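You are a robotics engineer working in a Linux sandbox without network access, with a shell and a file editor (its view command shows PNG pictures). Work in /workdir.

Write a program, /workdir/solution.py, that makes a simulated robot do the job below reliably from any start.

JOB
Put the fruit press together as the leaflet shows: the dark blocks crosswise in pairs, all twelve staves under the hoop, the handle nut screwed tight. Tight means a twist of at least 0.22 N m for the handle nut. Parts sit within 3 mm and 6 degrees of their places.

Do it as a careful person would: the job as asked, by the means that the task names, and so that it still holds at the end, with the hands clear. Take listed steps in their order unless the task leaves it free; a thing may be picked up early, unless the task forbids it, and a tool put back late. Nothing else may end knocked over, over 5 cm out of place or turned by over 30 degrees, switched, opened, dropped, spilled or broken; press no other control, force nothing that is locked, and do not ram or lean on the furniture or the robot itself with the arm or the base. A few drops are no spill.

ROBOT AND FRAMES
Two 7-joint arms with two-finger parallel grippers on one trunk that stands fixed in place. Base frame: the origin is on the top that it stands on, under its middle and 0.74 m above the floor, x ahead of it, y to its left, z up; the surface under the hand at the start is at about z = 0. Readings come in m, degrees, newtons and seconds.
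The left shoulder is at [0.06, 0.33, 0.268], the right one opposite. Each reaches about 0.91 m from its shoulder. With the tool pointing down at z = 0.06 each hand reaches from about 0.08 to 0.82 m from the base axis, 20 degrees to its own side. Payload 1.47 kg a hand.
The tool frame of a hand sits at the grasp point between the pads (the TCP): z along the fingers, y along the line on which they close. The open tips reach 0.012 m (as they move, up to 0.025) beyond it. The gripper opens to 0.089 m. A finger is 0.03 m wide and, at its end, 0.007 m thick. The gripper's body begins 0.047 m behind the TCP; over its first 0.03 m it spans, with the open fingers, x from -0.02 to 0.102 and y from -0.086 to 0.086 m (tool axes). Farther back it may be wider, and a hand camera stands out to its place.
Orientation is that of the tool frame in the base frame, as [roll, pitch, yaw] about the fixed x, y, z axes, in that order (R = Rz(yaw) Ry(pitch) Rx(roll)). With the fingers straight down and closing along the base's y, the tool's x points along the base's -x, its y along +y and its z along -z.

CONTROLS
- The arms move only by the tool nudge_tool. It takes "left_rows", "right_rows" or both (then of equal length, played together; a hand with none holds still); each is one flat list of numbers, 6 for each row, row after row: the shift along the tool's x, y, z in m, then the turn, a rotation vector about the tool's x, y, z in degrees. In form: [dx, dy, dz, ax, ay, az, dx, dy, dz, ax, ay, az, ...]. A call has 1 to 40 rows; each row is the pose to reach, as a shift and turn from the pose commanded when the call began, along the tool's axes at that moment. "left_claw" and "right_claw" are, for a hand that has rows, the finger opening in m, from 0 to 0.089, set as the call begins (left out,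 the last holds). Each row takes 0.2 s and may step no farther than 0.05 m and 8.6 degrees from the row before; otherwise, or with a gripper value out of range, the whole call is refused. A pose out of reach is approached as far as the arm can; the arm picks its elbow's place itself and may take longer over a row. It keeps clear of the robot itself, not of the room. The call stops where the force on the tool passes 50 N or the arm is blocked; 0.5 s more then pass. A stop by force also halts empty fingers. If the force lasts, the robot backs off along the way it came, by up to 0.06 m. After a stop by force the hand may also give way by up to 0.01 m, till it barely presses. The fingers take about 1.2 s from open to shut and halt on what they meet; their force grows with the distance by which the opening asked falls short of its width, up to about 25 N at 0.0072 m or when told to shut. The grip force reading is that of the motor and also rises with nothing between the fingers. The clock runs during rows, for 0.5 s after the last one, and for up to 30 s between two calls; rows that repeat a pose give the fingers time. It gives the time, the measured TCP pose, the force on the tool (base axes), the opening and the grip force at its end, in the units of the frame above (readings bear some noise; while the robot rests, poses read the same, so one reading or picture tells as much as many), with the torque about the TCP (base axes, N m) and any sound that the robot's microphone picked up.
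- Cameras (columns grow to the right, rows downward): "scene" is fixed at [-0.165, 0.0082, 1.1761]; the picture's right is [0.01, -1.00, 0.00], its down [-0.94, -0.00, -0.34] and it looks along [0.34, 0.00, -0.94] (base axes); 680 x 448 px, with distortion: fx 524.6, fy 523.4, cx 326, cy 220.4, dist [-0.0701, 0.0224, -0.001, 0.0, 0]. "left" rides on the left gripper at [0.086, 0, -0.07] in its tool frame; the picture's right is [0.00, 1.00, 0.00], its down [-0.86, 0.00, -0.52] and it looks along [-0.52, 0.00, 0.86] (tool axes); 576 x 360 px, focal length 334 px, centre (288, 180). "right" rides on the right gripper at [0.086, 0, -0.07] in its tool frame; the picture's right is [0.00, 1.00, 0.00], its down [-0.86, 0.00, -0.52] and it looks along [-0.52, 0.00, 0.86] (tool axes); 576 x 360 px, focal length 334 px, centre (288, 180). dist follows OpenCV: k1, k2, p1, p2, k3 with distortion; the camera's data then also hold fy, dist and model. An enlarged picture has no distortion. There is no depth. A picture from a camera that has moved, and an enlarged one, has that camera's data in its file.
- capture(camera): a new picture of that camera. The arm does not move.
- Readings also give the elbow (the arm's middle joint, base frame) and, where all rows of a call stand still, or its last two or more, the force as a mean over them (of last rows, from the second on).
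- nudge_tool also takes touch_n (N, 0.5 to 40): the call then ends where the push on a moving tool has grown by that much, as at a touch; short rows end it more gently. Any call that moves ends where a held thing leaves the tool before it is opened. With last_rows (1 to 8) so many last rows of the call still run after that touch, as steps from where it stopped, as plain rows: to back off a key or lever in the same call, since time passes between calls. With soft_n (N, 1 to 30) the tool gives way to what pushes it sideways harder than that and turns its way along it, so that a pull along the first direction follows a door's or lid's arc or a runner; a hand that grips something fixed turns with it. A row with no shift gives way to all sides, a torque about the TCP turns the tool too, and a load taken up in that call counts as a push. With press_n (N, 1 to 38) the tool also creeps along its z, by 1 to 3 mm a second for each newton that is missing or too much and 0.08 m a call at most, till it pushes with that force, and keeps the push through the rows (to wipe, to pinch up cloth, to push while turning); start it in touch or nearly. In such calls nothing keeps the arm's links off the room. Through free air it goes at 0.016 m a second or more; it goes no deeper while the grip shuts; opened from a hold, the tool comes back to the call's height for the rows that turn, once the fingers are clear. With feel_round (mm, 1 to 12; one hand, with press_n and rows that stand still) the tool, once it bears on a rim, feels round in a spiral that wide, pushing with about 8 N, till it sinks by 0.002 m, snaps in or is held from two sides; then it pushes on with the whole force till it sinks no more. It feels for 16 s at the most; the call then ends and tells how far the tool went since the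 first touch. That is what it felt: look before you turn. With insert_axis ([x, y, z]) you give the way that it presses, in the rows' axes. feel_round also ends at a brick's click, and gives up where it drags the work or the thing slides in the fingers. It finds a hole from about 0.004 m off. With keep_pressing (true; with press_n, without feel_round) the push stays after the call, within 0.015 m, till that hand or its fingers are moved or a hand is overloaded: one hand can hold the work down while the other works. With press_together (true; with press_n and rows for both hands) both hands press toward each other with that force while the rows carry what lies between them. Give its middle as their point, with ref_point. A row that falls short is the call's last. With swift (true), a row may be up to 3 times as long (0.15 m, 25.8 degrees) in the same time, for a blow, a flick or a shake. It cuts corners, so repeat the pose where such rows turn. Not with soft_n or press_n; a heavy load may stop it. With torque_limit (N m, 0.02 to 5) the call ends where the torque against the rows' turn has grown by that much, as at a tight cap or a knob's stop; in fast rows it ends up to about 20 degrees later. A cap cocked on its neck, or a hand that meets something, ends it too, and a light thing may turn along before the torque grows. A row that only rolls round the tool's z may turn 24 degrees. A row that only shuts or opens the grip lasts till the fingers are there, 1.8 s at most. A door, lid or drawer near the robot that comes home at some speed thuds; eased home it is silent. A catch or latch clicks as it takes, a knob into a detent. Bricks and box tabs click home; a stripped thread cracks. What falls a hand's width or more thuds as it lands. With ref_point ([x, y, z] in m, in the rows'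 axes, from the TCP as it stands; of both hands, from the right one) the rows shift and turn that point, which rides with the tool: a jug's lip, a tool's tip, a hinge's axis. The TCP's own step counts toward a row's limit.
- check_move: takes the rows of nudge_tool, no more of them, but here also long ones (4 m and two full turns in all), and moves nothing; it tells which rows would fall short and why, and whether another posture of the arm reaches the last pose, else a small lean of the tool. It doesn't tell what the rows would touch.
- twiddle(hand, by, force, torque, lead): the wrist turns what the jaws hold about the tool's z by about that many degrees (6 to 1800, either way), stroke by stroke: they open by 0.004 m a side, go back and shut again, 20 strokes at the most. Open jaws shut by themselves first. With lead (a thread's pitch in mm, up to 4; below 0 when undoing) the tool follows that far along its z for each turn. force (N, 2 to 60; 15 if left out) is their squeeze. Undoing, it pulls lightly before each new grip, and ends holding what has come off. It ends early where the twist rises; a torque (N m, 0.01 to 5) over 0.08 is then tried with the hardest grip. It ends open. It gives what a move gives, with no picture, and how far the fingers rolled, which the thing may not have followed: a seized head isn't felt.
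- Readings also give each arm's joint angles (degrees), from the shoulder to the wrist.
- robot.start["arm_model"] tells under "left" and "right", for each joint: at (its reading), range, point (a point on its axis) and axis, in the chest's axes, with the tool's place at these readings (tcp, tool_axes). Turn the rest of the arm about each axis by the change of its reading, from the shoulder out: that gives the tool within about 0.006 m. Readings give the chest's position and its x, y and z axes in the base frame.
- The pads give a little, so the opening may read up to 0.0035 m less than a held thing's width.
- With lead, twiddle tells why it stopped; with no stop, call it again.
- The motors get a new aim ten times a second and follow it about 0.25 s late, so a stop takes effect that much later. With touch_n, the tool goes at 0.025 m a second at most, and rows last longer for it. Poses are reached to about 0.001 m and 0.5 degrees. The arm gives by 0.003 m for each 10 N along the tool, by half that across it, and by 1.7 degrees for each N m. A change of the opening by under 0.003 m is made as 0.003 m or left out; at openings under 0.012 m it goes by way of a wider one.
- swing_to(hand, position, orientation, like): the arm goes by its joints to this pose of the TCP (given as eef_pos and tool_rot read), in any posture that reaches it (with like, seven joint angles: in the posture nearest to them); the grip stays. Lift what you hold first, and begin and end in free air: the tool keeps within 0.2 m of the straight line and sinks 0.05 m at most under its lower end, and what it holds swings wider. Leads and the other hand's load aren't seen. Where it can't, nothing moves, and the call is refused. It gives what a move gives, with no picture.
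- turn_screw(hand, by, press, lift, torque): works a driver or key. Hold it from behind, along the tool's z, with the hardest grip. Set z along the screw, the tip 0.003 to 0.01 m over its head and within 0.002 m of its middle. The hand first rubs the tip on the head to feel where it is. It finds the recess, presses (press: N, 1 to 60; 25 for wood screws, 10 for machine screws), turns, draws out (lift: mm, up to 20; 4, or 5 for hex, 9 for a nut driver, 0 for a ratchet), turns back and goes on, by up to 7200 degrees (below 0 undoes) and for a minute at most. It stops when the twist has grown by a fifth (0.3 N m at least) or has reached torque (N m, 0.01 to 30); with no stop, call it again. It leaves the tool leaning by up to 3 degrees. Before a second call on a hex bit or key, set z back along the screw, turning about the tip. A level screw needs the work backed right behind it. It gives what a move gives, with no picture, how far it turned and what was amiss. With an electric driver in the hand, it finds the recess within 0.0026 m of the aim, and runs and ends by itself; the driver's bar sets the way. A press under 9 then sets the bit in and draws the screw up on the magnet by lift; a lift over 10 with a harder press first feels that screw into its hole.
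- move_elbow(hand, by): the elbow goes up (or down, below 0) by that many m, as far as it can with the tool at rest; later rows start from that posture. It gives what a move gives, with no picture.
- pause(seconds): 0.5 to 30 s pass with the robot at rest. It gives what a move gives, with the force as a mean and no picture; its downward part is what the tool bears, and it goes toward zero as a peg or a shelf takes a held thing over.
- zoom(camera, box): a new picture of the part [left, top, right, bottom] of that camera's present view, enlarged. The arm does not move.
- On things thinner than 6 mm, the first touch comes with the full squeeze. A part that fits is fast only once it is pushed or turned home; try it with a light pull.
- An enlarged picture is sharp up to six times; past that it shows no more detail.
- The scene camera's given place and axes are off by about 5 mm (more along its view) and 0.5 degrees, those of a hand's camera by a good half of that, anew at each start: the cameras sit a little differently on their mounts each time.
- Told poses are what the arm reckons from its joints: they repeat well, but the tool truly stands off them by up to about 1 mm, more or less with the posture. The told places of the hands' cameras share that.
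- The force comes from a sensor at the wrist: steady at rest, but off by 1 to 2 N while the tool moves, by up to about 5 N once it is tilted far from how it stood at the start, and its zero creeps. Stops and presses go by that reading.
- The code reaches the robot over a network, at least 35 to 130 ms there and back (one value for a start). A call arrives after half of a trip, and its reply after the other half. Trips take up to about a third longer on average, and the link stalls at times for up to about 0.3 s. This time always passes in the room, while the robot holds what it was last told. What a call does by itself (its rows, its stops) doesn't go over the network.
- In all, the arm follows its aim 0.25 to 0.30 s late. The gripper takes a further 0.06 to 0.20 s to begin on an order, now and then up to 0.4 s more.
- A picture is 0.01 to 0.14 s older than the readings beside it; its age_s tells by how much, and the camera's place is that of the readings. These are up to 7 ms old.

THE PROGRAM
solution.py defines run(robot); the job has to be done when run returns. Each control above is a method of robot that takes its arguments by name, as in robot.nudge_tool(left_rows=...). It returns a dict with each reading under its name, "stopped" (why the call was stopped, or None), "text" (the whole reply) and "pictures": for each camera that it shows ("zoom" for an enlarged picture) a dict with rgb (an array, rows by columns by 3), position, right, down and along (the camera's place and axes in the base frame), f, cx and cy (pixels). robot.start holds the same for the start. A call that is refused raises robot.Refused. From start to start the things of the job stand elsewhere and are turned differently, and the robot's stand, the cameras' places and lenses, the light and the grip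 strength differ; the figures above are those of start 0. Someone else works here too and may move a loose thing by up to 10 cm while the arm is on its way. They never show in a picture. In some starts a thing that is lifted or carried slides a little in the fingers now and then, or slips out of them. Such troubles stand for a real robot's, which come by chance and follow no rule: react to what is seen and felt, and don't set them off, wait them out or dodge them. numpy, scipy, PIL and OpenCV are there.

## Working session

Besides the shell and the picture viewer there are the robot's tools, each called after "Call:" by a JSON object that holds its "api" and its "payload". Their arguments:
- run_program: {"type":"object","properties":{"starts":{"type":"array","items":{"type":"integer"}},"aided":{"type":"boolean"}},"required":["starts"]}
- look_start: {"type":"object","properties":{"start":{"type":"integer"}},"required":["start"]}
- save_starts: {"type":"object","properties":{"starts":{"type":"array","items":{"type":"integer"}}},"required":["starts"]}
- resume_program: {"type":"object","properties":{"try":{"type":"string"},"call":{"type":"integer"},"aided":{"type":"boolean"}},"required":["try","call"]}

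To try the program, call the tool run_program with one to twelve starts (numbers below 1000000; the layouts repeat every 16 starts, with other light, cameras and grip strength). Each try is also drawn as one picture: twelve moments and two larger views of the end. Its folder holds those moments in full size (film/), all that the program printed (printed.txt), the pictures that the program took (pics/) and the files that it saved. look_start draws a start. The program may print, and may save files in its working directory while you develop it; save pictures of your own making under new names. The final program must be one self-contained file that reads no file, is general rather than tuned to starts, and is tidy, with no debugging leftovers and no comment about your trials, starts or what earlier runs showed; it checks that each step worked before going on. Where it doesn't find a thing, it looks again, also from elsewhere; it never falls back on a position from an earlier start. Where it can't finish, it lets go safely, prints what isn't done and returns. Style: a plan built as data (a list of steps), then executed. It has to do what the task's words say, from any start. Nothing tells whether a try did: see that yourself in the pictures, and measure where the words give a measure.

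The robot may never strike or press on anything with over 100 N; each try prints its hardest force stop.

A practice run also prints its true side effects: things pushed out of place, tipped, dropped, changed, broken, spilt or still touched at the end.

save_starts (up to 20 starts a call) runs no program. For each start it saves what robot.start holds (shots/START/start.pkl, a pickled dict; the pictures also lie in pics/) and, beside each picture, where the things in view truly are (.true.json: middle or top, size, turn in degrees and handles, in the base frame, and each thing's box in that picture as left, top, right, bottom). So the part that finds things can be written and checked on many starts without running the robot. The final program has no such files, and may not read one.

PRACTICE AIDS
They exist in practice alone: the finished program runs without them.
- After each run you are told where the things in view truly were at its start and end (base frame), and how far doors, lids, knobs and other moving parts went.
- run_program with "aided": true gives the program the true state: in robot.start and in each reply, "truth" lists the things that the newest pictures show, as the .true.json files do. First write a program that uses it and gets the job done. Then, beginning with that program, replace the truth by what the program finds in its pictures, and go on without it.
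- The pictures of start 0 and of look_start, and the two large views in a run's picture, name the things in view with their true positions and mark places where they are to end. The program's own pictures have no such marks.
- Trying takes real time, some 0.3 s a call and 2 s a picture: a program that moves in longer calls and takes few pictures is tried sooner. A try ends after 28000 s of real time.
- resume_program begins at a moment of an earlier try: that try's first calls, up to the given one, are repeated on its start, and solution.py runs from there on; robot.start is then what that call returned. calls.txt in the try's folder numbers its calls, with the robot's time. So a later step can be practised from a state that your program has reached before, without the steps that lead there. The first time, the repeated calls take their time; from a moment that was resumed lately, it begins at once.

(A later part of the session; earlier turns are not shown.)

```bash
cd /workdir; ls; ls src dev runs; wc -l src/*; cat src/10_geometry.py src/20_parts.py
```

```text
__pycache__
dev
pics
runs
shots
solution.py
src
start0
tmp
dev:
base0.py
fake.py
fit0.py
fit1.py
fit2.py
fit3.py
fit4.py
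k0.py
k1.py
k2.py
kin0.py
lib.py
mk.sh
mont.py
note.py
p_a.py
p_stock.py
p_survey.py
rec.py
t.py
t_arm.py
t_col.py
t_hunt.py
t_wall.py
util.py
x1.py

runs:
002_start1
003_start12
004_start12
005_start1
006_start1
008_start16
008_start20
008_start26
008_start28
009_start17
009_start18
009_start19
009_start21
009_start22
009_start23
009_start24
009_start25
009_start27
009_start29
009_start30
009_start31
010_start33
010_start39
011_start33
011_start39

src:
10_geometry.py
20_parts.py
30_arm.py
40_rig.py
50_view.py
60_room.py
70_work.py
  232 src/10_geometry.py
   54 src/20_parts.py
  128 src/30_arm.py
  203 src/40_rig.py
  274 src/50_view.py
  235 src/60_room.py
  164 src/70_work.py
 1290 total
"""Put the fruit press together with two arms and their hand cameras.

Lengths are in metres, angles in degrees, poses are 4 x 4 matrices in the base frame.
The job is the list that build_plan() returns; run() carries it out step by step.
"""
from collections import namedtuple
from functools import cached_property

import cv2
import numpy as np
from scipy.spatial.transform import Rotation

HANDS = ("left", "right")


class Trouble(Exception):
    """A move or a check did not turn out as it should."""


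# ---------------------------------------------------------------- poses

def shift(x=0.0, y=0.0, z=0.0):
    pose = np.eye(4)
    pose[:3, 3] = x, y, z
    return pose


def turn(x=0.0, y=0.0, z=0.0):
    """The pose turned by a rotation vector."""
    pose = np.eye(4)
    pose[:3, :3] = cv2.Rodrigues(np.radians([x, y, z]))[0]
    return pose


def inverse(pose):
    return np.linalg.inv(pose)


def carry(pose, points):
    return points @ pose[:3, :3].T + pose[:3, 3]


def twist_of(pose):
    """Shift and rotation vector of a pose, as six numbers."""
    return np.r_[pose[:3, 3], Rotation.from_matrix(pose[:3, :3]).as_rotvec(degrees=True)]


def pose_of(twist):
    return shift(*twist[:3]) @ turn(*twist[3:])


def apart(one, other):
    """Distance and angle between two poses."""
    twist = twist_of(inverse(one) @ other)
    return np.linalg.norm(twist[:3]), np.linalg.norm(twist[3:])


def heading_of(pose):
    return np.degrees(np.arctan2(pose[1, 0], pose[0, 0]))


def tilt_of(pose):
    return np.degrees(np.arccos(np.clip(pose[2, 2], -1, 1)))


def levelled(pose, height=0.0):
    return shift(*pose[:2, 3], height) @ turn(z=heading_of(pose))


def raised(pose, height):
    return shift(z=height) @ pose


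def unit(vectors):
    return vectors / np.maximum(np.linalg.norm(vectors, axis=-1, keepdims=True), 1e-12)


def spaced(start, end, step):
    return np.linspace(start, end, int(np.linalg.norm(np.subtract(end, start)) / step) + 2)


def pointing_down(heading=0.0, lean=0.0, bank=0.0):
    """Tool orientation: the camera looks towards heading, the wrist leans that way, then aside."""
    return turn(z=heading) @ turn(y=lean) @ turn(x=bank) @ turn(y=180)


# ---------------------------------------------------------------- solids

class Solid:
    """A box, or a tube along its z, that knows distances, lines of sight and its own edges."""

    def __init__(self, pose, half, colour, bore=None, drawn=True):
        self.pose, self.back = pose, inverse(pose)
        self.half, self.colour, self.bore, self.drawn = np.array(half, float), colour, bore, drawn

    def distance(self, points):
        local = carry(self.back, points)
        over = np.abs(local) - self.half
        if self.bore is not None:
            radius = np.hypot(local[..., 0], local[..., 1])
            over[..., 0] = np.maximum(radius - self.half[0], self.bore - radius if self.bore else -1)
            over[..., 1] = -1
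        return np.linalg.norm(np.maximum(over, 0), axis=-1) + np.minimum(over.max(-1), 0)

    def hides(self, eye, points, grow):
        """Which of the points the solid, made larger by grow, hides from the eye."""
        start = carry(self.back, eye)
        way = carry(self.back, points) - start
        way[np.abs(way) < 1e-9] = 1e-9
        half = self.half + grow
        one, other = (-half - start) / way, (half - start) / way
        enter = np.maximum(np.minimum(one, other).max(1), 0)
        leave = np.minimum(np.maximum(one, other).min(1), 1)
        if self.bore is None:
            return enter < leave

        def within(radius):
            square = (way[:, :2] ** 2).sum(1)
            middle = -(way[:, :2] @ start[:2]) / square
            span = np.sqrt(np.maximum(middle ** 2 - (start[:2] @ start[:2] - radius ** 2) / square, 0))
            return middle - span, middle + span

        first, last = within(half[0])
        enter, leave = np.maximum(enter, first), np.minimum(leave, last)
        first, last = within(max(self.bore - grow, 0) if self.bore else 0)
        return (enter < leave) & ((enter < first) | (leave > last))

    def edges(self, eye, step):
        """Points along the edges and the outline as seen from the eye, with their directions."""
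        points, directions = [], []

        def line(middle, axis):
            count = max(1, int(2 * self.half[axis] / step))
            along = np.eye(3)[axis]
            points.append(middle + np.outer(((np.arange(count) + 0.5) / count * 2 - 1) * self.half[axis], along))
            directions.append(np.tile(along, (count, 1)))

        if self.bore is None:
            for axis in range(3):
                for signs in ((0, 1, 1), (0, 1, -1), (0, -1, 1), (0, -1, -1)):
                    line(np.roll(signs, axis) * self.half, axis)
        else:
            for radius in filter(None, (self.half[0], self.bore)):
                angle = np.linspace(0, 2 * np.pi, max(12, int(2 * np.pi * radius / step)), endpoint=False)
                cos, sin = np.cos(angle), np.sin(angle)
                for z in (-self.half[2], self.half[2]):
                    points.append(np.c_[radius * cos, radius * sin, 0 * angle + z])
                    directions.append(np.c_[-sin, cos, 0 * angle])
            x, y, _ = carry(self.back, eye)
            if np.hypot(x, y) > 2 * self.half[0]:
                for side in (-1, 1):
                    angle = np.arctan2(y, x) + side * np.arccos(self.half[0] / np.hypot(x, y))
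                    line(self.half[0] * np.array([np.cos(angle), np.sin(angle), 0]), 2)
        return carry(self.pose, np.vstack(points)), np.vstack(directions) @ self.pose[:3, :3].T

    def skin(self, step):
        """Points spread over the surface."""
        grid = np.stack(np.meshgrid(*[spaced(-half, half, step) for half in self.half]), -1).reshape(-1, 3)
        if self.bore is None:
            return carry(self.pose, grid[np.isclose(np.abs(grid), self.half).any(1)])
        rings = []
        for z in spaced(-self.half[2], self.half[2], step):
            for radius in spaced(self.bore, self.half[0], step):
                if np.isclose(abs(z), self.half[2]) or np.isclose(radius, self.half[0]):
                    angle = np.linspace(0, 2 * np.pi, int(2 * np.pi * radius / step) + 1, endpoint=False)
                    rings.append(np.c_[radius * np.cos(angle), radius * np.sin(angle), 0 * angle + z])
        return carry(self.pose, np.vstack(rings))

    def core(self):
        """Points well inside, which show the solid's colour."""
        bore = self.bore and self.bore + 0.004
        return Solid(self.pose, np.maximum(self.half - 0.004, 0), None, bore).skin(0.012)

    def moved(self, pose):
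        return Solid(pose @ self.pose, self.half, self.colour, self.bore, self.drawn)


def box(x, y, z, colour=None, pose=np.eye(4), drawn=True):
    """A box over the ranges x, y and z of a frame."""
    low, high = np.transpose([x, y, z])
    return Solid(pose @ shift(*(low + high) / 2), np.abs(high - low) / 2, colour, None, drawn)


def tube(bore, radius, z, colour=None, pose=np.eye(4), drawn=True):
    return Solid(pose @ shift(z=np.mean(z)), (radius, radius, (z[1] - z[0]) / 2), colour, bore, drawn)


def about(size, middle=0.0):
    return middle - size / 2, middle + size / 2


class Shape:
    """A kind of thing. Its frame lies at the middle of its underside; period is its symmetry about z."""

    def __init__(self, name, period, solids):
        self.name, self.period, self.solids = name, period, solids
        self.skin = np.vstack([solid.skin(0.012) for solid in solids])
        self.middle = (self.skin.min(0) + self.skin.max(0)) / 2
        self.radius = np.linalg.norm(self.skin - self.middle, axis=1).max()
        self.cores = {colour: np.vstack([solid.core() for solid in solids if solid.colour == colour])
                      for colour in dict.fromkeys(solid.colour for solid in solids if solid.colour)}


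class Thing:
    def __init__(self, shape, pose):
        self.shape, self.pose = shape, pose

    @property
    def middle(self):
        return carry(self.pose, self.shape.middle)

    def gaps(self, centres, radii):
        """How far balls stay from the thing; a rough figure for those that are far from it."""
        gaps = np.linalg.norm(centres - self.middle, axis=-1) - radii - self.shape.radius
        near = gaps < 0.06
        if near.any():
            local = carry(inverse(self.pose), centres[near])
            distance = np.min([solid.distance(local) for solid in self.shape.solids], axis=0)
            gaps[near] = distance - np.broadcast_to(radii, gaps.shape)[near]
        return gaps

    def hides(self, eye, points, grow):
        ways = points - eye
        nearest = np.clip(ways @ (self.middle - eye) / (ways ** 2).sum(1), 0, 1)
        hidden = np.linalg.norm(eye + ways * nearest[:, None] - self.middle, axis=1) < self.shape.radius + 0.005
        if hidden.any():
            back = inverse(self.pose)
            local_eye, local = carry(back, eye), carry(back, points[hidden])
            hidden[hidden] = np.any([solid.hides(local_eye, local, grow) for solid in self.shape.solids], axis=0)
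        return hidden


# ---------------------------------------------------------------- the parts of the press

FLOOR = 0.030
SPINDLE_TOP = 0.135
SLOT_RADIUS = 0.067
DISC_THICKNESS = 0.016
BLOCK_HEIGHT = 0.026
BLOCK_OFFSET = 0.029
STAVE_LENGTH = 0.100
HUB_RADIUS = 0.015
HUB_HEIGHT = 0.044
BAR_HEIGHT = 0.034
ALONG_X = turn(y=90)
ALONG_BAR = shift(z=BAR_HEIGHT) @ turn(x=90)

SPOUT = Shape("spout", 360, [tube(0, 0.007, (0.098, 0.120), pose=shift(z=0.022) @ ALONG_X)])
PAN = Shape("pan", 30, [
    tube(0.099, 0.103, (0.044, 0.045)),
    tube(0.093, 0.093, (FLOOR, FLOOR)),
    tube(0, 0.098, (0.018, FLOOR - 0.0005), "red", drawn=False),
    tube(0.097, 0.101, (FLOOR, 0.044), drawn=False),
    tube(0, 0.007, (FLOOR, SPINDLE_TOP - 0.002)),
    tube(0, 0.0052, (SPINDLE_TOP - 0.0005, SPINDLE_TOP)),
    *[box(ribs, about(0.022), (FLOOR, 0.0435), pose=turn(z=angle))
      for angle in range(0, 360, 30) for ribs in ((0.0573, 0.0617), (0.0723, 0.0764))]])
DISC = Shape("disc", 0, [
    tube(0.0079, 0.055, (0, DISC_THICKNESS), "oak"),
    tube(0.0079, 0.014, (DISC_THICKNESS, 0.030))])
BLOCK = Shape("block", 180, [box(about(0.022), about(0.074), (0, BLOCK_HEIGHT), "dark")])
COLLAR = Shape("collar", 0, [tube(0.008, 0.029, (0, 0.010), "red"), tube(0.008, 0.015, (0.010, 0.020), "red")])
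STAVE = Shape("stave", 180, [box(about(0.010), about(0.028), (0, STAVE_LENGTH), "oak")])
HOOP = Shape("hoop", 0, [
    tube(0.061, 0.079, (0.0175, 0.018), "steel"),
    tube(0.076, 0.079, (0, 0.0175), drawn=False),
    tube(0.079, 0.079, (0, 0))])
NUT = Shape("nut", 180, [
    tube(0, HUB_RADIUS, (0, HUB_HEIGHT), "black"),
    tube(0, 0.005, about(0.084), "steel", ALONG_BAR),
    *[tube(0, 0.0065, about(0.0105, end), "steel", ALONG_BAR) for end in (-0.04725, 0.04725)]])
RACK = Shape("rack", 180, [box(about(0.096), about(0.152), (0, 0.018), "oak")])
RACK_PLACES = [shift(x, y, 0.006) for x in (-0.028, 0.028) for y in (-0.05, 0, 0.05)]
FULL_RACK = Shape("rack", 180, RACK.solids + [STAVE.solids[0].moved(place) for place in RACK_PLACES])
LEAFLET = Shape("leaflet", 360, [
    box((0, 0.001), about(0.43), (0, 0.30), pose=turn(y=30)),
    *[box((0.005 + 0.577 * z, 0.16), about(0.425), (0, z), drawn=False) for z in (0.05, 0.1, 0.15, 0.2, 0.25)]])
UNSEEN = Shape("unseen", 360, [box((0.44, 0.75), about(1.2), (0, 0.14)), box((0.5, 0.75), about(1.2), (0, 0.22)),
                               box((0.56, 0.75), about(1.2), (0, 0.29))])
CAMERA_POLE = Shape("pole", 360, [
    tube(0, 0.05, (0, 0.08)),
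    box((-0.12, 0.07), about(0.06), (0.07, 0.115)),
    tube(0, 0.025, (0, 0.52), pose=shift(-0.03, 0, 0.1) @ turn(y=-12.4)),
    box((-0.22, -0.02), about(0.18), (0.54, 0.72))])
```

```bash
cd /workdir; cat src/30_arm.py src/40_rig.py
```

```text
# ---------------------------------------------------------------- arms and grippers

WIDE_OPEN = 0.089
CAMERA_TILT = 31.05
CAMERA_MOUNT = shift(0.086, 0, -0.07) @ turn(y=-CAMERA_TILT) @ turn(z=90)
# Capsules of the right arm when it stands straight, from the shoulder: link, one end, other end, radius.
LINKS = [
    (0, (0, 0, -0.268), (0, 0, 0), 0.055),
    (1, (0, 0, 0), (0, 0.08, 0), 0.05),
    (2, (0, 0.085, 0), (0, 0.085, 0.11), 0.045),
    (2, (0, 0.08, 0.11), (0, 0, 0.11), 0.052),
    (2, (0, 0, 0.11), (0, 0, 0.2), 0.05),
    (3, (0, 0, 0.2), (0.0525, 0.015, 0.293), 0.052),
    (3, (0.0525, 0.015, 0.293), (0.0525, -0.075, 0.293), 0.047),
    (4, (0.0525, -0.08, 0.293), (-0.025, -0.08, 0.375), 0.045),
    (4, (-0.025, -0.075, 0.375), (-0.025, 0, 0.375), 0.047),
    (4, (-0.025, 0, 0.375), (-0.025, 0, 0.5), 0.045),
    (5, (-0.025, 0, 0.5), (-0.025, -0.065, 0.59), 0.035),
    (5, (-0.025, -0.06, 0.6355), (-0.025, 0.01, 0.6355), 0.043),
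    (6, (-0.025, 0, 0.6355), (-0.101, 0, 0.62), 0.046),
    (6, (-0.101, 0, 0.61), (-0.101, 0, 0.72), 0.044)]


def tip_reach(opening):
    """How far the finger tips stand beyond the TCP."""
    return np.sqrt(0.055 ** 2 - (opening / 2 - 0.008) ** 2) - 0.030


def finger_shape(opening):
    tip, half = tip_reach(opening), opening / 2
    return Shape("fingers", 360, [solid for side in (-1, 1) for solid in (
        box(about(0.032), (side * half, side * (half + 0.007)), (tip - 0.042, tip)),
        box(about(0.022), (side * half, side * (half + 0.014)), (tip - 0.05, tip - 0.0125)))])


def gripper_balls(opening):
    """Balls (x, y, z, radius) in the tool frame that fill the gripper and its camera."""
    tip, half = tip_reach(opening), opening / 2
    corner = [np.interp(opening, (0.009, 0.022, 0.05, 0.089), values)
              for values in ((0.046, 0.052, 0.064, 0.076), (-0.049, -0.050, -0.057, -0.071))]
    side = [(x, half + 0.0035, tip - 0.003 - back, 0.0035)
            for x in np.linspace(-0.013, 0.013, 5) for back in (0, 0.009, 0.018, 0.03)]
    side += [(x, half + 0.007, tip - back, 0.0065) for x in (-0.004, 0.004) for back in (0.018, 0.028, 0.038)]
    side += [(0, y, z, 0.011) for y, z in np.linspace((half + 0.008, tip - 0.047), corner, 4)]
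    side += [(x, y, -0.053, 0.007) for x in (-0.016, 0.016) for y in (0.005, 0.018, 0.031, 0.044)]
    side += [(0, 0.029, -0.072, 0.025), (0, 0.022, -0.103, 0.032), (0, 0.012, -0.14, 0.04)]
    middle = [(0.084, 0, -0.086, 0.019), (0.099, 0, -0.078, 0.018), (0.045, 0, -0.117, 0.016),
              (0.064, 0, -0.103, 0.016), (-0.042, 0, -0.10, 0.026)]
    return np.vstack([side, np.array(side) * (1, -1, 1, 1), middle])


class Arm:
    """Kinematics of one arm. Every method takes and gives many postures at once."""

    def __init__(self, model, chest, hand):
        self.at, self.range = np.array(model["at"]), np.array(model["range"])
        self.axes, self.points = unit(np.array(model["axis"])), np.array(model["point"]) + chest
        self.shoulder = self.points[0]
        self.mirror = -1 if hand == "left" else 1
        self.tool = shift(*(np.array(model["tcp"]) + chest))
        self.tool[:3, :3] = Rotation.from_matrix(np.transpose(model["tool_axes"])).as_matrix()
        straight = self.links(np.zeros((1, 7)))[0]
        balls = [(link, carry(inverse(straight[link]), centre * (1, self.mirror, 1) + self.shoulder), radius)
                 for link, one, other, radius in LINKS for centre in spaced(one, other, 0.04)]
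        self.ball_links, self.ball_centres, self.radii = map(np.array, zip(*balls))

    def links(self, postures):
        poses = np.tile(np.eye(4), (len(postures), 8, 1, 1))
        for joint, (axis, point) in enumerate(zip(self.axes, self.points)):
            angle = np.radians(postures[:, joint] - self.at[joint])[:, None, None]
            cross = np.cross(np.eye(3), axis)
            step = poses[:, joint + 1]
            step[:, :3, :3] += np.sin(angle) * cross + (1 - np.cos(angle)) * (cross @ cross)
            step[:, :3, 3] = point - step[:, :3, :3] @ point
            poses[:, joint + 1] = poses[:, joint] @ step
        return poses

    def tool_poses(self, postures):
        return self.links(postures)[:, 7] @ self.tool

    def balls(self, postures):
        poses = self.links(postures)[:, self.ball_links]
        return np.einsum("nkij,kj->nki", poses[..., :3, :3], self.ball_centres) + poses[..., :3, 3]

    def joints(self, links):
        """Points on the joints' axes, and these axes."""
        turned = links[:, :7, :3, :3]
        return (np.einsum("nkij,kj->nki", turned, self.points) + links[:, :7, :3, 3],
                np.einsum("nkij,kj->nki", turned, self.axes))

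    def solve(self, pose, postures, rounds=8, locked=()):
        """The postures moved till the tool is at the pose, and which of them got there."""
        postures = np.array(postures, float)
        for _ in range(rounds):
            links = self.links(postures)
            tool = links[:, 7] @ self.tool
            points, axes = self.joints(links)
            jacobian = np.concatenate([np.cross(axes, tool[:, None, :3, 3] - points), 0.3 * axes], 2)
            jacobian[:, list(locked)] = 0
            twist = Rotation.from_matrix(pose[:3, :3] @ tool[:, :3, :3].transpose(0, 2, 1)).as_rotvec()
            error = np.concatenate([pose[:3, 3] - tool[:, :3, 3], 0.3 * twist], 1)
            normal = jacobian.transpose(0, 2, 1) @ jacobian + 1e-4 * np.eye(6)
            step = (jacobian @ np.linalg.solve(normal, error[..., None]))[..., 0]
            postures += np.degrees(step / np.maximum(1, 2 * np.abs(step).max(1, keepdims=True)))
        return postures, np.linalg.norm(error, axis=1) < 5e-4

    def postures(self, pose):
        """Postures that reach the pose, spread over the elbow's circle."""
        x, y, _ = pose[:3, 3] - self.shoulder
        bearing = self.mirror * np.degrees(np.arctan2(y, x))
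        seeds = [(bearing - roll, pitch, roll, 110, 0, 80, 0) for roll in range(-135, 136, 15) for pitch in (-30, 20)]
        postures, reached = self.solve(pose, seeds, 25, locked=[2])
        postures = (postures + 180) % 360 - 180
        return postures[reached & (self.leeway(postures) > 0)]

    def leeway(self, postures):
        """How far the joints stay from their limits, and the elbow from being straight."""
        limits = np.minimum(postures - self.range[:, 0], self.range[:, 1] - postures).min(1)
        return np.minimum(limits, postures[:, 3] - 25)

    def swivel(self, postures):
        """How far the elbow is turned away from its highest place."""
        points, _ = self.joints(self.links(postures))
        line = unit(points[:, 5] - self.shoulder)
        elbow, up = unit(np.cross(line, points[:, 3] - self.shoulder)), unit(np.cross(line, (0, 0, 1)))
        return np.degrees(np.arccos(np.clip((elbow * up).sum(1), -1, 1)))


# ---------------------------------------------------------------- moving

Route = namedtuple("Route", "cost hand poses posture")
Load = namedtuple("Load", "thing in_hand")


class Rig:
    """The robot, with what is known of the room around it."""

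    def __init__(self, robot):
        self.robot, self.state = robot, robot.start
        chest = np.array(self.state["chest position"])
        self.arms = {hand: Arm(self.state["arm_model"][hand], chest, hand) for hand in HANDS}
        self.things = [Thing(CAMERA_POLE, np.eye(4))]
        self.load = dict.fromkeys(HANDS)
        self.camera_error = {hand: np.eye(4) for hand in HANDS}
        self.table_colour = {}
        right = self.arms["right"]
        self.side_wall = min(-0.46, (right.balls(self.posture("right")[None])[..., 1] - right.radii).min() - 0.01)
        self.far_wall = 0.72
        self.ground = 0.0

    def command(self, control, **arguments):
        try:
            reply = getattr(self.robot, control)(**arguments)
        except self.robot.Refused as refusal:
            raise Trouble(f"{control} was refused: {refusal}") from refusal
        if "left_eef_pos" in reply:
            self.state = reply
        return reply

    def pose(self, hand):
        pose = shift(*self.state[hand + "_eef_pos"])
        pose[:3, :3] = Rotation.from_euler("xyz", self.state[hand + "_tool_rot"], degrees=True).as_matrix()
        return pose

    def posture(self, hand):
        return np.array(self.state[hand + "_joint angles"])

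    def opening(self, hand):
        return float(np.clip(self.state[hand + "_opening"], 0, WIDE_OPEN))

    def force(self, hand):
        return np.array(self.state[hand + "_contact_force"])

    def other(self, hand):
        return HANDS[1 - HANDS.index(hand)]

    def body(self, hand):
        """Centres and radii of the balls that fill an arm and its gripper as they stand."""
        arm, gripper = self.arms[hand], gripper_balls(self.opening(hand))
        centres = np.vstack([arm.balls(self.posture(hand)[None])[0], carry(self.pose(hand), gripper[:, :3])])
        return centres, np.r_[arm.radii, gripper[:, 3]]

    def room_gaps(self, centres, radii, spare=()):
        """How far balls stay from the table, the walls and the known things."""
        gaps = np.min([centres[..., 2] - self.ground, centres[..., 1] - self.side_wall,
                       self.far_wall - centres[..., 0]], axis=0) - radii
        for thing in self.things:
            if thing not in spare:
                gaps = np.minimum(gaps, thing.gaps(centres, radii))
        return gaps

    def hand_gap(self, pose, opening, spare=()):
        balls = gripper_balls(opening)
        return self.room_gaps(carry(pose, balls[:, :3]), balls[:, 3], spare).min()

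    def clearance(self, hand, postures, with_hand=True, with_other=True):
        """For each posture, the least gap between this arm and anything else."""
        def gaps_to(balls, sizes, others, other_sizes):
            return (np.linalg.norm(balls[:, :, None] - others[..., None, :, :], axis=-1)
                    - sizes[:, None] - other_sizes).min((1, 2))

        arm, load = self.arms[hand], self.load[hand]
        links, moving = arm.balls(postures), arm.ball_links >= 2
        tools = arm.tool_poses(postures)
        balls = gripper_balls(self.opening(hand))
        if not with_hand:
            balls = balls[balls[:, 3] > 0.015]
        elif load:
            balls = np.vstack([balls, np.pad(carry(load.in_hand, load.thing.shape.skin), ((0, 0), (0, 1)))])
        end = np.einsum("nij,kj->nki", tools[:, :3, :3], balls[:, :3]) + tools[:, None, :3, 3]
        centres, radii = np.hstack([links[:, moving], end]), np.r_[arm.radii[moving], balls[:, 3]]
        count = len(radii) if with_hand else moving.sum()
        gaps = self.room_gaps(centres[:, :count], radii[:count], [load.thing] if load else []).min(1)
        wrist, trunk = arm.ball_links >= 5, arm.ball_links <= 2
        gaps = np.minimum(gaps, gaps_to(np.hstack([links[:, wrist], end]), np.r_[arm.radii[wrist], balls[:, 3]],
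                                        links[:, trunk], arm.radii[trunk]))
        others, sizes = self.body(self.other(hand))
        counted = sizes > 0.01 if with_other else np.arange(len(sizes)) < (arm.ball_links <= 1).sum()
        return np.minimum(gaps, gaps_to(centres, radii, others[counted], sizes[counted]) - 0.015)

    def route(self, hand, poses, with_other=True):
        """The best posture at the first pose from which the arm can go on through the others."""
        arm = self.arms[hand]
        postures = arm.postures(poses[-1])
        costs = np.zeros(len(postures))
        for pose in reversed(poses):
            if len(postures):
                postures, reached = arm.solve(pose, postures)
                leeway, gap = arm.leeway(postures), self.clearance(hand, postures, False, with_other)
                costs = np.maximum(costs, 0.01 * arm.swivel(postures) + 0.06 * np.maximum(20 - leeway, 0)
                                   + 40 * np.maximum(0.05 - gap, 0) + 0.03 * np.maximum(25 - postures[:, 5], 0)
                                   + 0.01 * np.maximum(np.abs(postures[:, 2]) - 60, 0))
                good = reached & (leeway > 4) & (gap > 0.012)
                postures, costs = postures[good], costs[good]
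        if not len(postures):
            return None
        change = np.abs(postures - self.posture(hand))
        costs += 0.003 * change[:, :6].max(1) + 0.001 * change[:, 6]
        return Route(costs.min(), hand, poses, postures[costs.argmin()])

    def way_to(self, hand, goal):
        """Postures between which the arm can swing freely from where it is to the goal."""
        arm, start = self.arms[hand], self.posture(hand)
        ends = np.minimum(self.clearance(hand, np.array([start, goal])) - 0.004, 0.025)

        def free(stops):
            path = np.vstack([spaced(one, other, 5) for one, other in zip(stops, stops[1:])])
            from_ends = np.linalg.norm(path[:, None] - [start, goal], axis=2)
            needed = np.minimum((ends + 0.0008 * from_ends).min(1), 0.025)
            return all((self.clearance(hand, path[part::3]) > needed[part::3]).all() for part in range(min(3, len(path))))

        if free([start, goal]):
            return [goal]
        both = np.array([start, goal])
        for height in (0.06, 0.12, 0.2):
            lifted = [arm.solve(raised(pose, height), [posture])[0][0] for pose, posture in zip(arm.tool_poses(both), both)]
            if arm.leeway(np.array(lifted)).min() > 3 and free([start, *lifted, goal]):
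                return [*lifted, goal]
        chance = np.random.default_rng(0)
        middles = start + (goal - start) * chance.uniform(0.2, 0.8, (400, 1)) + chance.normal(0, 30, (400, 7))
        middles = middles[arm.leeway(middles) > 5]
        middles = middles[(arm.tool_poses(middles)[:, 2, 2] < -0.3) & (self.clearance(hand, middles) > 0.04)]
        for middle in sorted(middles, key=lambda stop: np.linalg.norm(stop - both, axis=1).sum())[:60]:
            if free([start, middle, goal]):
                return [middle, goal]
        raise Trouble(f"no free way for the {hand} arm")

    def swing(self, hand, goal, pose=None):
        """Go by the joints, in pieces so short that the tool stays near a straight line."""
        arm, start = self.arms[hand], self.posture(hand)
        tools = arm.tool_poses(np.linspace(start, goal, 11))
        track = tools[:, :3, 3]
        bulge = np.linalg.norm(track - np.linspace(track[0], track[-1], 11), axis=1).max()
        if bulge > 0.15 or track[:, 2].min() < track[[0, -1], 2].min() - 0.03:
            self.swing(hand, (start + goal) / 2)
            return self.swing(hand, goal, pose)
        pose = tools[-1] if pose is None else pose
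        angles = Rotation.from_matrix(pose[:3, :3]).as_euler("xyz", degrees=True)
        reply = self.command("swing_to", hand=hand, position=pose[:3, 3].tolist(),
                             orientation=angles.tolist(), like=goal.tolist())
        if reply["stopped"]:
            raise Trouble(f"the {hand} arm was stopped: {reply['stopped']}")

    def travel(self, route):
        """Go to the first pose of a route."""
        if route is None:
            raise Trouble("out of reach")
        *stops, goal = self.way_to(route.hand, route.posture)
        for stop in stops:
            self.swing(route.hand, stop)
        self.swing(route.hand, goal, route.poses[0])

    def slide(self, hand, pose, step=0.025, pivot=np.eye(4), claw=None, **options):
        """Move the tool straight to the pose, turning about a pivot in the tool frame. Tells why it stopped."""
        twist = twist_of(inverse(self.pose(hand) @ pivot) @ pose @ pivot)
        distance, angle = apart(self.pose(hand), pose)
        count = min(39, int(max(distance / step, angle / 6)) + 1)
        rows = [twist_of(pivot @ pose_of(twist * min(1, row / count)) @ inverse(pivot)) for row in range(1, count + 2)]
        if claw is not None:
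            options[hand + "_claw"] = float(claw)
        return self.command("nudge_tool", **{hand + "_rows": np.ravel(rows).tolist()}, **options)["stopped"]

    def settle(self, hand, pose, **options):
        """Slide to the pose through free air and take out what error is left."""
        for _ in range(3):
            stopped = self.slide(hand, pose, **options)
            if stopped:
                raise Trouble(f"the {hand} hand was stopped: {stopped}")
            distance, angle = apart(self.pose(hand), pose)
            if distance < 0.0005 and angle < 0.3:
                break

    def claw(self, hand, opening):
        """Set the fingers and give the opening that they reach."""
        self.command("nudge_tool", **{hand + "_rows": [0.0] * 12, hand + "_claw": float(opening)})
        return self.opening(hand)

    def picture(self, hand, middle=None, radius=None):
        """A view from a hand's camera, enlarged about a ball if one is given."""
        plain = self.robot.start["pictures"][hand]
        height, width = plain["rgb"].shape[:2]
        if middle is not None:
            x, y, depth = carry(inverse(self.pose(hand) @ CAMERA_MOUNT @ self.camera_error[hand]), middle)
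            half = max(plain["f"] * radius / max(depth, 0.01) * np.hypot(1, y / depth), height / 8) / height * np.array([width, height])
            if half[1] < 0.45 * height:
                centre = np.clip(plain["f"] * np.array([x, y]) / depth + (plain["cx"], plain["cy"]), half, (width, height) - half)
                reply = self.command("zoom", camera=hand, box=np.r_[centre - half, centre + half].round().tolist())
                return View(self, hand, reply["pictures"]["zoom"])
        return View(self, hand, self.command("capture", camera=hand)["pictures"][hand])
```

```bash
cd /workdir; cat src/50_view.py
```

```text
# ---------------------------------------------------------------- seeing

Outline = namedtuple("Outline", "points directions share")
Match = namedtuple("Match", "pose edges colour share")


def ramp(values, none, full):
    return np.clip((values - none) / (full - none), 0, 1)


class View:
    """One picture of a hand's camera, with what stood in its way."""

    def __init__(self, rig, hand, picture):
        self.rig, self.hand, self.tool = rig, hand, rig.pose(hand)
        self.told = shift(*picture["position"])
        self.told[:3, :3] = Rotation.from_matrix(np.transpose([picture[axis] for axis in ("right", "down", "along")])).as_matrix()
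        self.focal, self.centre = picture["f"], np.array([picture["cx"], picture["cy"]]) - 0.5
        self.rgb = picture["rgb"].astype(np.float32)
        self.size = np.array(self.rgb.shape[1::-1])
        self.level = cv2.GaussianBlur(np.sqrt(self.rgb + 10), (0, 0), 0.8)
        along = cv2.blur(self.level, (1, 5))
        self.faint = max(0.12, 3 * float(np.median(np.linalg.norm(along[:, 2:] - along[:, :-2], axis=2))))
        self.fingers = Thing(finger_shape(rig.opening(hand)), self.tool)
        arm = rig.arms[hand]
        lower = arm.ball_links <= 4
        centres, radii = rig.body(rig.other(hand))
        self.ball_centres = np.vstack([arm.balls(rig.posture(hand)[None])[0, lower], centres[radii > 0.006]])
        self.ball_radii = np.r_[arm.radii[lower], radii[radii > 0.006]]
        self.colours = {}

    @property
    def camera(self):
        return self.told @ self.rig.camera_error[self.hand]

    @property
    def eye(self):
        return self.camera[:3, 3]

    def flatten(self, local):
        return self.focal * local[..., :2] / np.maximum(local[..., 2:], 1e-3) + self.centre

    def project(self, points):
        return self.flatten(carry(inverse(self.camera), points))

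    def on_plane(self, pixels, height):
        """Where the pixels' rays meet a level plane."""
        rays = np.c_[(pixels - self.centre) / self.focal, np.ones(len(pixels))] @ self.camera[:3, :3].T
        return self.eye + rays * ((height - self.eye[2]) / np.minimum(rays[:, 2:], -0.05))

    def pixel_size(self, point):
        return np.linalg.norm(point - self.eye) / self.focal

    def frames(self, pixels):
        return ((pixels > 3) & (pixels < self.size - 4)).all(-1)

    def shows(self, points, others=()):
        """Which points lie in the picture with nothing known before them."""
        eye, shown = self.eye, self.frames(self.project(points))
        if shown.any():
            ways, balls = points[shown] - eye, self.ball_centres - eye
            lengths = (ways ** 2).sum(1)[:, None]
            along = np.clip(ways @ balls.T / lengths, 0, 1)
            clear = ((balls ** 2).sum(1) - 2 * along * (ways @ balls.T) + along ** 2 * lengths > self.ball_radii ** 2).all(1)
            near = eye + ways - 0.003 * unit(ways)
            for thing in (self.fingers, *others):
                clear &= ~thing.hides(eye, near, 0.001)
            shown[shown] = clear
        return shown

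    def own_edges(self, thing, pixels_apart):
        """The edges that a thing turns to the camera."""
        eye, step = carry(inverse(thing.pose), self.eye), pixels_apart * self.pixel_size(thing.middle)
        points, directions = map(np.vstack, zip(*[solid.edges(eye, step) for solid in thing.shape.solids if solid.drawn]))
        points, directions = carry(thing.pose, points), directions @ thing.pose[:3, :3].T
        across = np.linalg.norm(np.cross(directions, unit(points - self.eye)), axis=1) > 0.25
        seen = across & ~thing.hides(self.eye, points, -0.0002)
        return points[seen], directions[seen]

    def outline(self, thing, others=()):
        points, directions = self.own_edges(thing, 5)
        shown = self.shows(points, [other for other in others if other is not thing])
        return Outline(points[shown], directions[shown], shown.mean() if len(shown) else 0)

    def sample(self, image, pixels):
        flat = pixels.reshape(len(pixels), -1, 2).astype(np.float32)
        values = cv2.remap(image, flat, None, cv2.INTER_LINEAR, borderMode=cv2.BORDER_REPLICATE)
        return values.reshape(pixels.shape[:-1] + image.shape[2:])

    def nearest_edges(self, outline, reach):
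        """For each point: its pixel, the normal there, and how far along it the picture has an edge (or nan)."""
        pixels = self.project(outline.points)
        along = unit(self.project(outline.points + 1e-4 * outline.directions) - pixels)
        normals = along[:, ::-1] * (1, -1)
        steps = np.arange(-np.ceil(reach) - 2, np.ceil(reach) + 3)
        grid = pixels[:, None, None] + steps[:, None, None] * normals[:, None, None] + np.arange(-2, 3)[:, None] * along[:, None, None]
        profile = self.sample(self.level, grid).mean(2)
        strength = np.linalg.norm(profile[:, 2:] - profile[:, :-2], axis=2)
        before, here, after = strength[:, :-2], strength[:, 1:-1], strength[:, 2:]
        offsets = steps[2:-2] + 0.5 * (before - after) / np.minimum(before - 2 * here + after, -1e-6)
        peaks = (here >= before) & (here > after) & (here > self.faint)
        worth = peaks * np.sqrt(np.minimum(here, 8 * self.faint)) * np.exp(-(steps[2:-2] / reach) ** 2)
        best = np.arange(len(pixels)), worth.argmax(1)
        return pixels, normals, np.where(peaks[best], offsets[best], np.nan)

    def table_pixels(self):
        """The colours that the picture has where the table lies before the robot."""
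        points = np.stack(np.meshgrid(spaced(0.05, 0.55, 0.01), spaced(-0.42, 0.42, 0.01), 0.0), -1).reshape(-1, 3)
        columns, rows = self.project(points[self.shows(points)]).astype(int).T
        return self.rgb[rows, columns]

    def colour(self, name):
        """How well each pixel has a colour, judged against that of the table."""
        if not self.colours:
            light = np.log((cv2.GaussianBlur(self.rgb, (0, 0), 1.0) + 6) / (self.rig.table_colour[self.hand] + 6))
            red, yellow, bright = light[..., 0] - light[..., 1], light[..., 1] - light[..., 2], light.mean(2)
            hue, strength = np.degrees(np.arctan2(yellow, red)), np.hypot(red, yellow)
            grey = ramp(strength, 0.28, 0.18)
            self.colours = {
                "red": ramp(np.abs(hue + 12), 28, 20) * ramp(strength, 0.07, 0.13),
                "dark": ramp(np.abs(hue - 29), 26, 19) * ramp(strength, 0.05, 0.1) * ramp(bright, 0.1, -0.15),
                "oak": ramp(np.abs(hue - 60), 20, 13) * ramp(strength, 0.15, 0.25),
                "black": grey * ramp(bright, -0.35, -0.7),
                "steel": grey}
        return self.colours[name]

    def unblocked(self, others):
        """The mask of the pixels that look on the table past all that is known."""
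        grid = np.stack(np.meshgrid(*[np.arange(2, side, 4) for side in self.size]), -1)
        points = self.on_plane(grid.reshape(-1, 2), 0.01)
        return cv2.resize(self.shows(points, others).reshape(grid.shape[:2]).astype(np.float32), tuple(self.size))

    @cached_property
    def edge_maps(self):
        """For six directions, how well an edge with that normal lies near each pixel."""
        size = self.pixel_size(self.on_plane(self.centre[None], 0)[0])
        level = cv2.GaussianBlur(self.level, (0, 0), max(0.3, 0.0005 / size))
        across, down = (cv2.Sobel(level, -1, *order) * max(1, 0.0005 / size) / 4 for order in ((1, 0), (0, 1)))
        whole = np.sqrt((across ** 2 + down ** 2).sum(2))
        brush = cv2.getStructuringElement(cv2.MORPH_ELLIPSE, (2 * int(0.002 / size + 0.5) + 1,) * 2)
        maps = []
        for angle in np.radians(np.arange(0, 180, 30)):
            part = np.linalg.norm(across * np.cos(angle) + down * np.sin(angle), axis=2).astype(np.float32)
            edge = ramp(part, self.faint, 3 * self.faint) * (part > 0.9 * whole)
            maps.append(cv2.GaussianBlur(cv2.dilate(edge, brush), (0, 0), 0.001 / size) - 0.3)
        return np.array(maps)

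    def support(self, maps, points, directions):
        """The edge maps' values for edges through points; rows of points share their directions."""
        pixels, first = self.project(points), points.reshape(-1, *directions.shape)[0]
        along = self.project(first + 1e-4 * directions) - self.project(first)
        bins = np.round(np.degrees(np.arctan2(along[:, 0], -along[:, 1])) / 30).astype(int) % 6
        columns, rows = np.moveaxis(np.clip(pixels + 0.5, 0, self.size - 1).astype(int), -1, 0)
        return maps[bins, rows, columns] * self.frames(pixels)


def adjust(shape, views, poses_of, spread, reaches, others=(), seen=None):
    """The values for which poses_of(values), one pose for each view, lays the shape's edges on the pictures'.

    Edges are first sought about the poses in seen, where these are given.
    """
    spread = np.array(spread, float)
    values = np.zeros(len(spread))
    for reach in reaches:
        pairs = []
        for index, (view, pose) in enumerate(zip(views, seen or poses_of(values * spread))):
            thing = Thing(shape, pose)
            outline = view.outline(thing, others)
            if len(outline.points):
                span = max(2, reach / view.pixel_size(thing.middle))
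                pixels, normals, offsets = view.nearest_edges(outline, span)
                good = ~np.isnan(offsets)
                pairs.append((index, inverse(view.camera), carry(inverse(pose), outline.points[good]),
                              (pixels + normals * offsets[:, None])[good], normals[good] / (0.3 * span)))
        if not pairs:
            break

        def misses(trial):
            poses = poses_of(trial * spread)
            return np.concatenate([((views[index].flatten(carry(back @ poses[index], points)) - pixels) * normals).sum(1)
                                   for index, back, points, pixels, normals in pairs])

        now = misses(values)
        slopes = np.transpose([(misses(values + 0.01 * step) - now) / 0.01 for step in np.eye(len(values))])
        change = np.zeros(len(values))
        for softness in (100, 3, 2, 1, 1):
            weighted = slopes.T * 0.25 / (1 + ((now + slopes @ change) / softness) ** 2) ** 1.5
            change = -np.linalg.solve(weighted @ slopes + np.eye(len(values)), weighted @ now + values)
        values, seen = values + change, None
    return values * spread


def judge(thing, view, others=()):
    """How well a view bears out a thing: the shares of its edges and its colours that are there, and of it that shows."""
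    others = [other for other in others if other is not thing]
    outline = view.outline(thing, others)
    if len(outline.points) < 8:
        return Match(thing.pose, 0.0, 0.0, 0.0)
    near = max(1.2, 0.0008 / view.pixel_size(thing.middle))
    edges = np.mean(np.abs(view.nearest_edges(outline, 1.5 * near)[2]) < near)
    tints = []
    for colour, core in thing.shape.cores.items():
        points = carry(thing.pose, core)
        points = points[view.shows(points, others)]
        if len(points):
            tints.append(view.sample(view.colour(colour), view.project(points)[:, None]).mean())
    return Match(thing.pose, edges, min(tints, default=1.0), outline.share)


def refit(thing, view, spread, reaches, others=(), axes=np.eye(4)):
    """Fit a thing to a view; spread tells how far it may shift and turn along the axes."""
    others = [other for other in others if other is not thing]
    hinge = shift(*thing.middle)
    hinge[:3, :3] = axes[:3, :3]
    rest = inverse(hinge) @ thing.pose
    twist = adjust(thing.shape, [view], lambda twist: [hinge @ pose_of(twist) @ rest], spread, reaches, others)
    return judge(Thing(thing.shape, hinge @ pose_of(twist) @ rest), view, others)


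def hunt(view, shape, poses, others, area, most=6):
    """Places in a view where a thing may lie in one of the poses, shifted over an area; the likeliest first."""
    corners = view.on_plane(np.array([(0, 0), (0, 1), (1, 0), (1, 1)]) * view.size, 0)[:, :2]
    low, high = np.maximum(corners.min(0) - shape.radius, area[0]), np.minimum(corners.max(0) + shape.radius, area[1])
    step = max(0.004, shape.radius / 35)
    spots = np.stack(np.meshgrid(np.arange(low[0], high[0], step), np.arange(low[1], high[1], step), 0.0), -1).reshape(-1, 3)
    if not len(spots):
        return []
    free = view.unblocked(others)
    maps, found = view.edge_maps * free, []
    colour, core = next(iter(shape.cores.items()), (None, None))
    if colour:
        core, tint = core[::max(1, len(core) // 10)], view.colour(colour) * free
        size = view.pixel_size(view.on_plane(view.centre[None], 0)[0])
        close = cv2.distanceTransform((tint < 0.5).astype(np.uint8), cv2.DIST_L2, 3) < (0.004 + np.ptp(core, axis=0).max() / 2) / size
        middles = view.project(spots + carry(poses[0], shape.middle))
        spots, middles = spots[view.frames(middles)], middles[view.frames(middles)].astype(int)
        spots = spots[close[middles[:, 1], middles[:, 0]]]
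    for pose in poses:
        places, tints = spots, np.ones(len(spots))
        if colour:
            columns, rows = np.clip(view.project(spots[:, None] + carry(pose, core)), 0, view.size - 1).astype(int).T
            tints = tint[rows, columns].mean(0)
            places, tints = spots[tints > 0.45], tints[tints > 0.45]
        cells = np.floor(places[:, :2] / (0.08 + shape.radius)) @ (1, 1000)
        for cell in np.unique(cells):
            inside = places[cells == cell]
            middle = inside.mean(0)
            points, directions = view.own_edges(Thing(shape, shift(*middle) @ pose), max(5, 0.1 * shape.radius / view.pixel_size(middle)))
            if len(points):
                scores = view.support(maps, points - middle + inside[:, None], directions).mean(1) + 0.2 * (tints[cells == cell] - 1)
                found += [(scores[index], shift(*inside[index]) @ pose) for index in np.argsort(-scores)[:4] if scores[index] > 0.05]
    chosen = []
    for _, pose in sorted(found, key=lambda pair: -pair[0]):
        if all(np.linalg.norm(carry(pose, shape.middle) - carry(other, shape.middle)) > 0.6 * shape.radius for other in chosen):
            chosen.append(pose)
            if len(chosen) == most:
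                break
    return chosen


def table_edge(views, axis, places, along, length, others):
    """The first of the places on an axis where a straight edge of some length crosses the table's plane, or None."""
    points = np.zeros((len(places), len(along), 3))
    points[..., axis], points[..., 1 - axis] = places[:, None], along
    directions = np.tile(np.eye(3)[1 - axis], (len(along), 1))
    edges = []
    for view in views:
        shown = view.shows(points.reshape(-1, 3), others).reshape(points.shape[:2])
        there = (view.support(view.edge_maps, points, directions) > 0.15) & shown
        long_enough = (there.sum(1) * (along[1] - along[0]) > length) & (there.sum(1) > 0.85 * shown.sum(1))
        edges += list(np.flatnonzero(long_enough)[:1])
    return places[min(edges)] if edges else None
```

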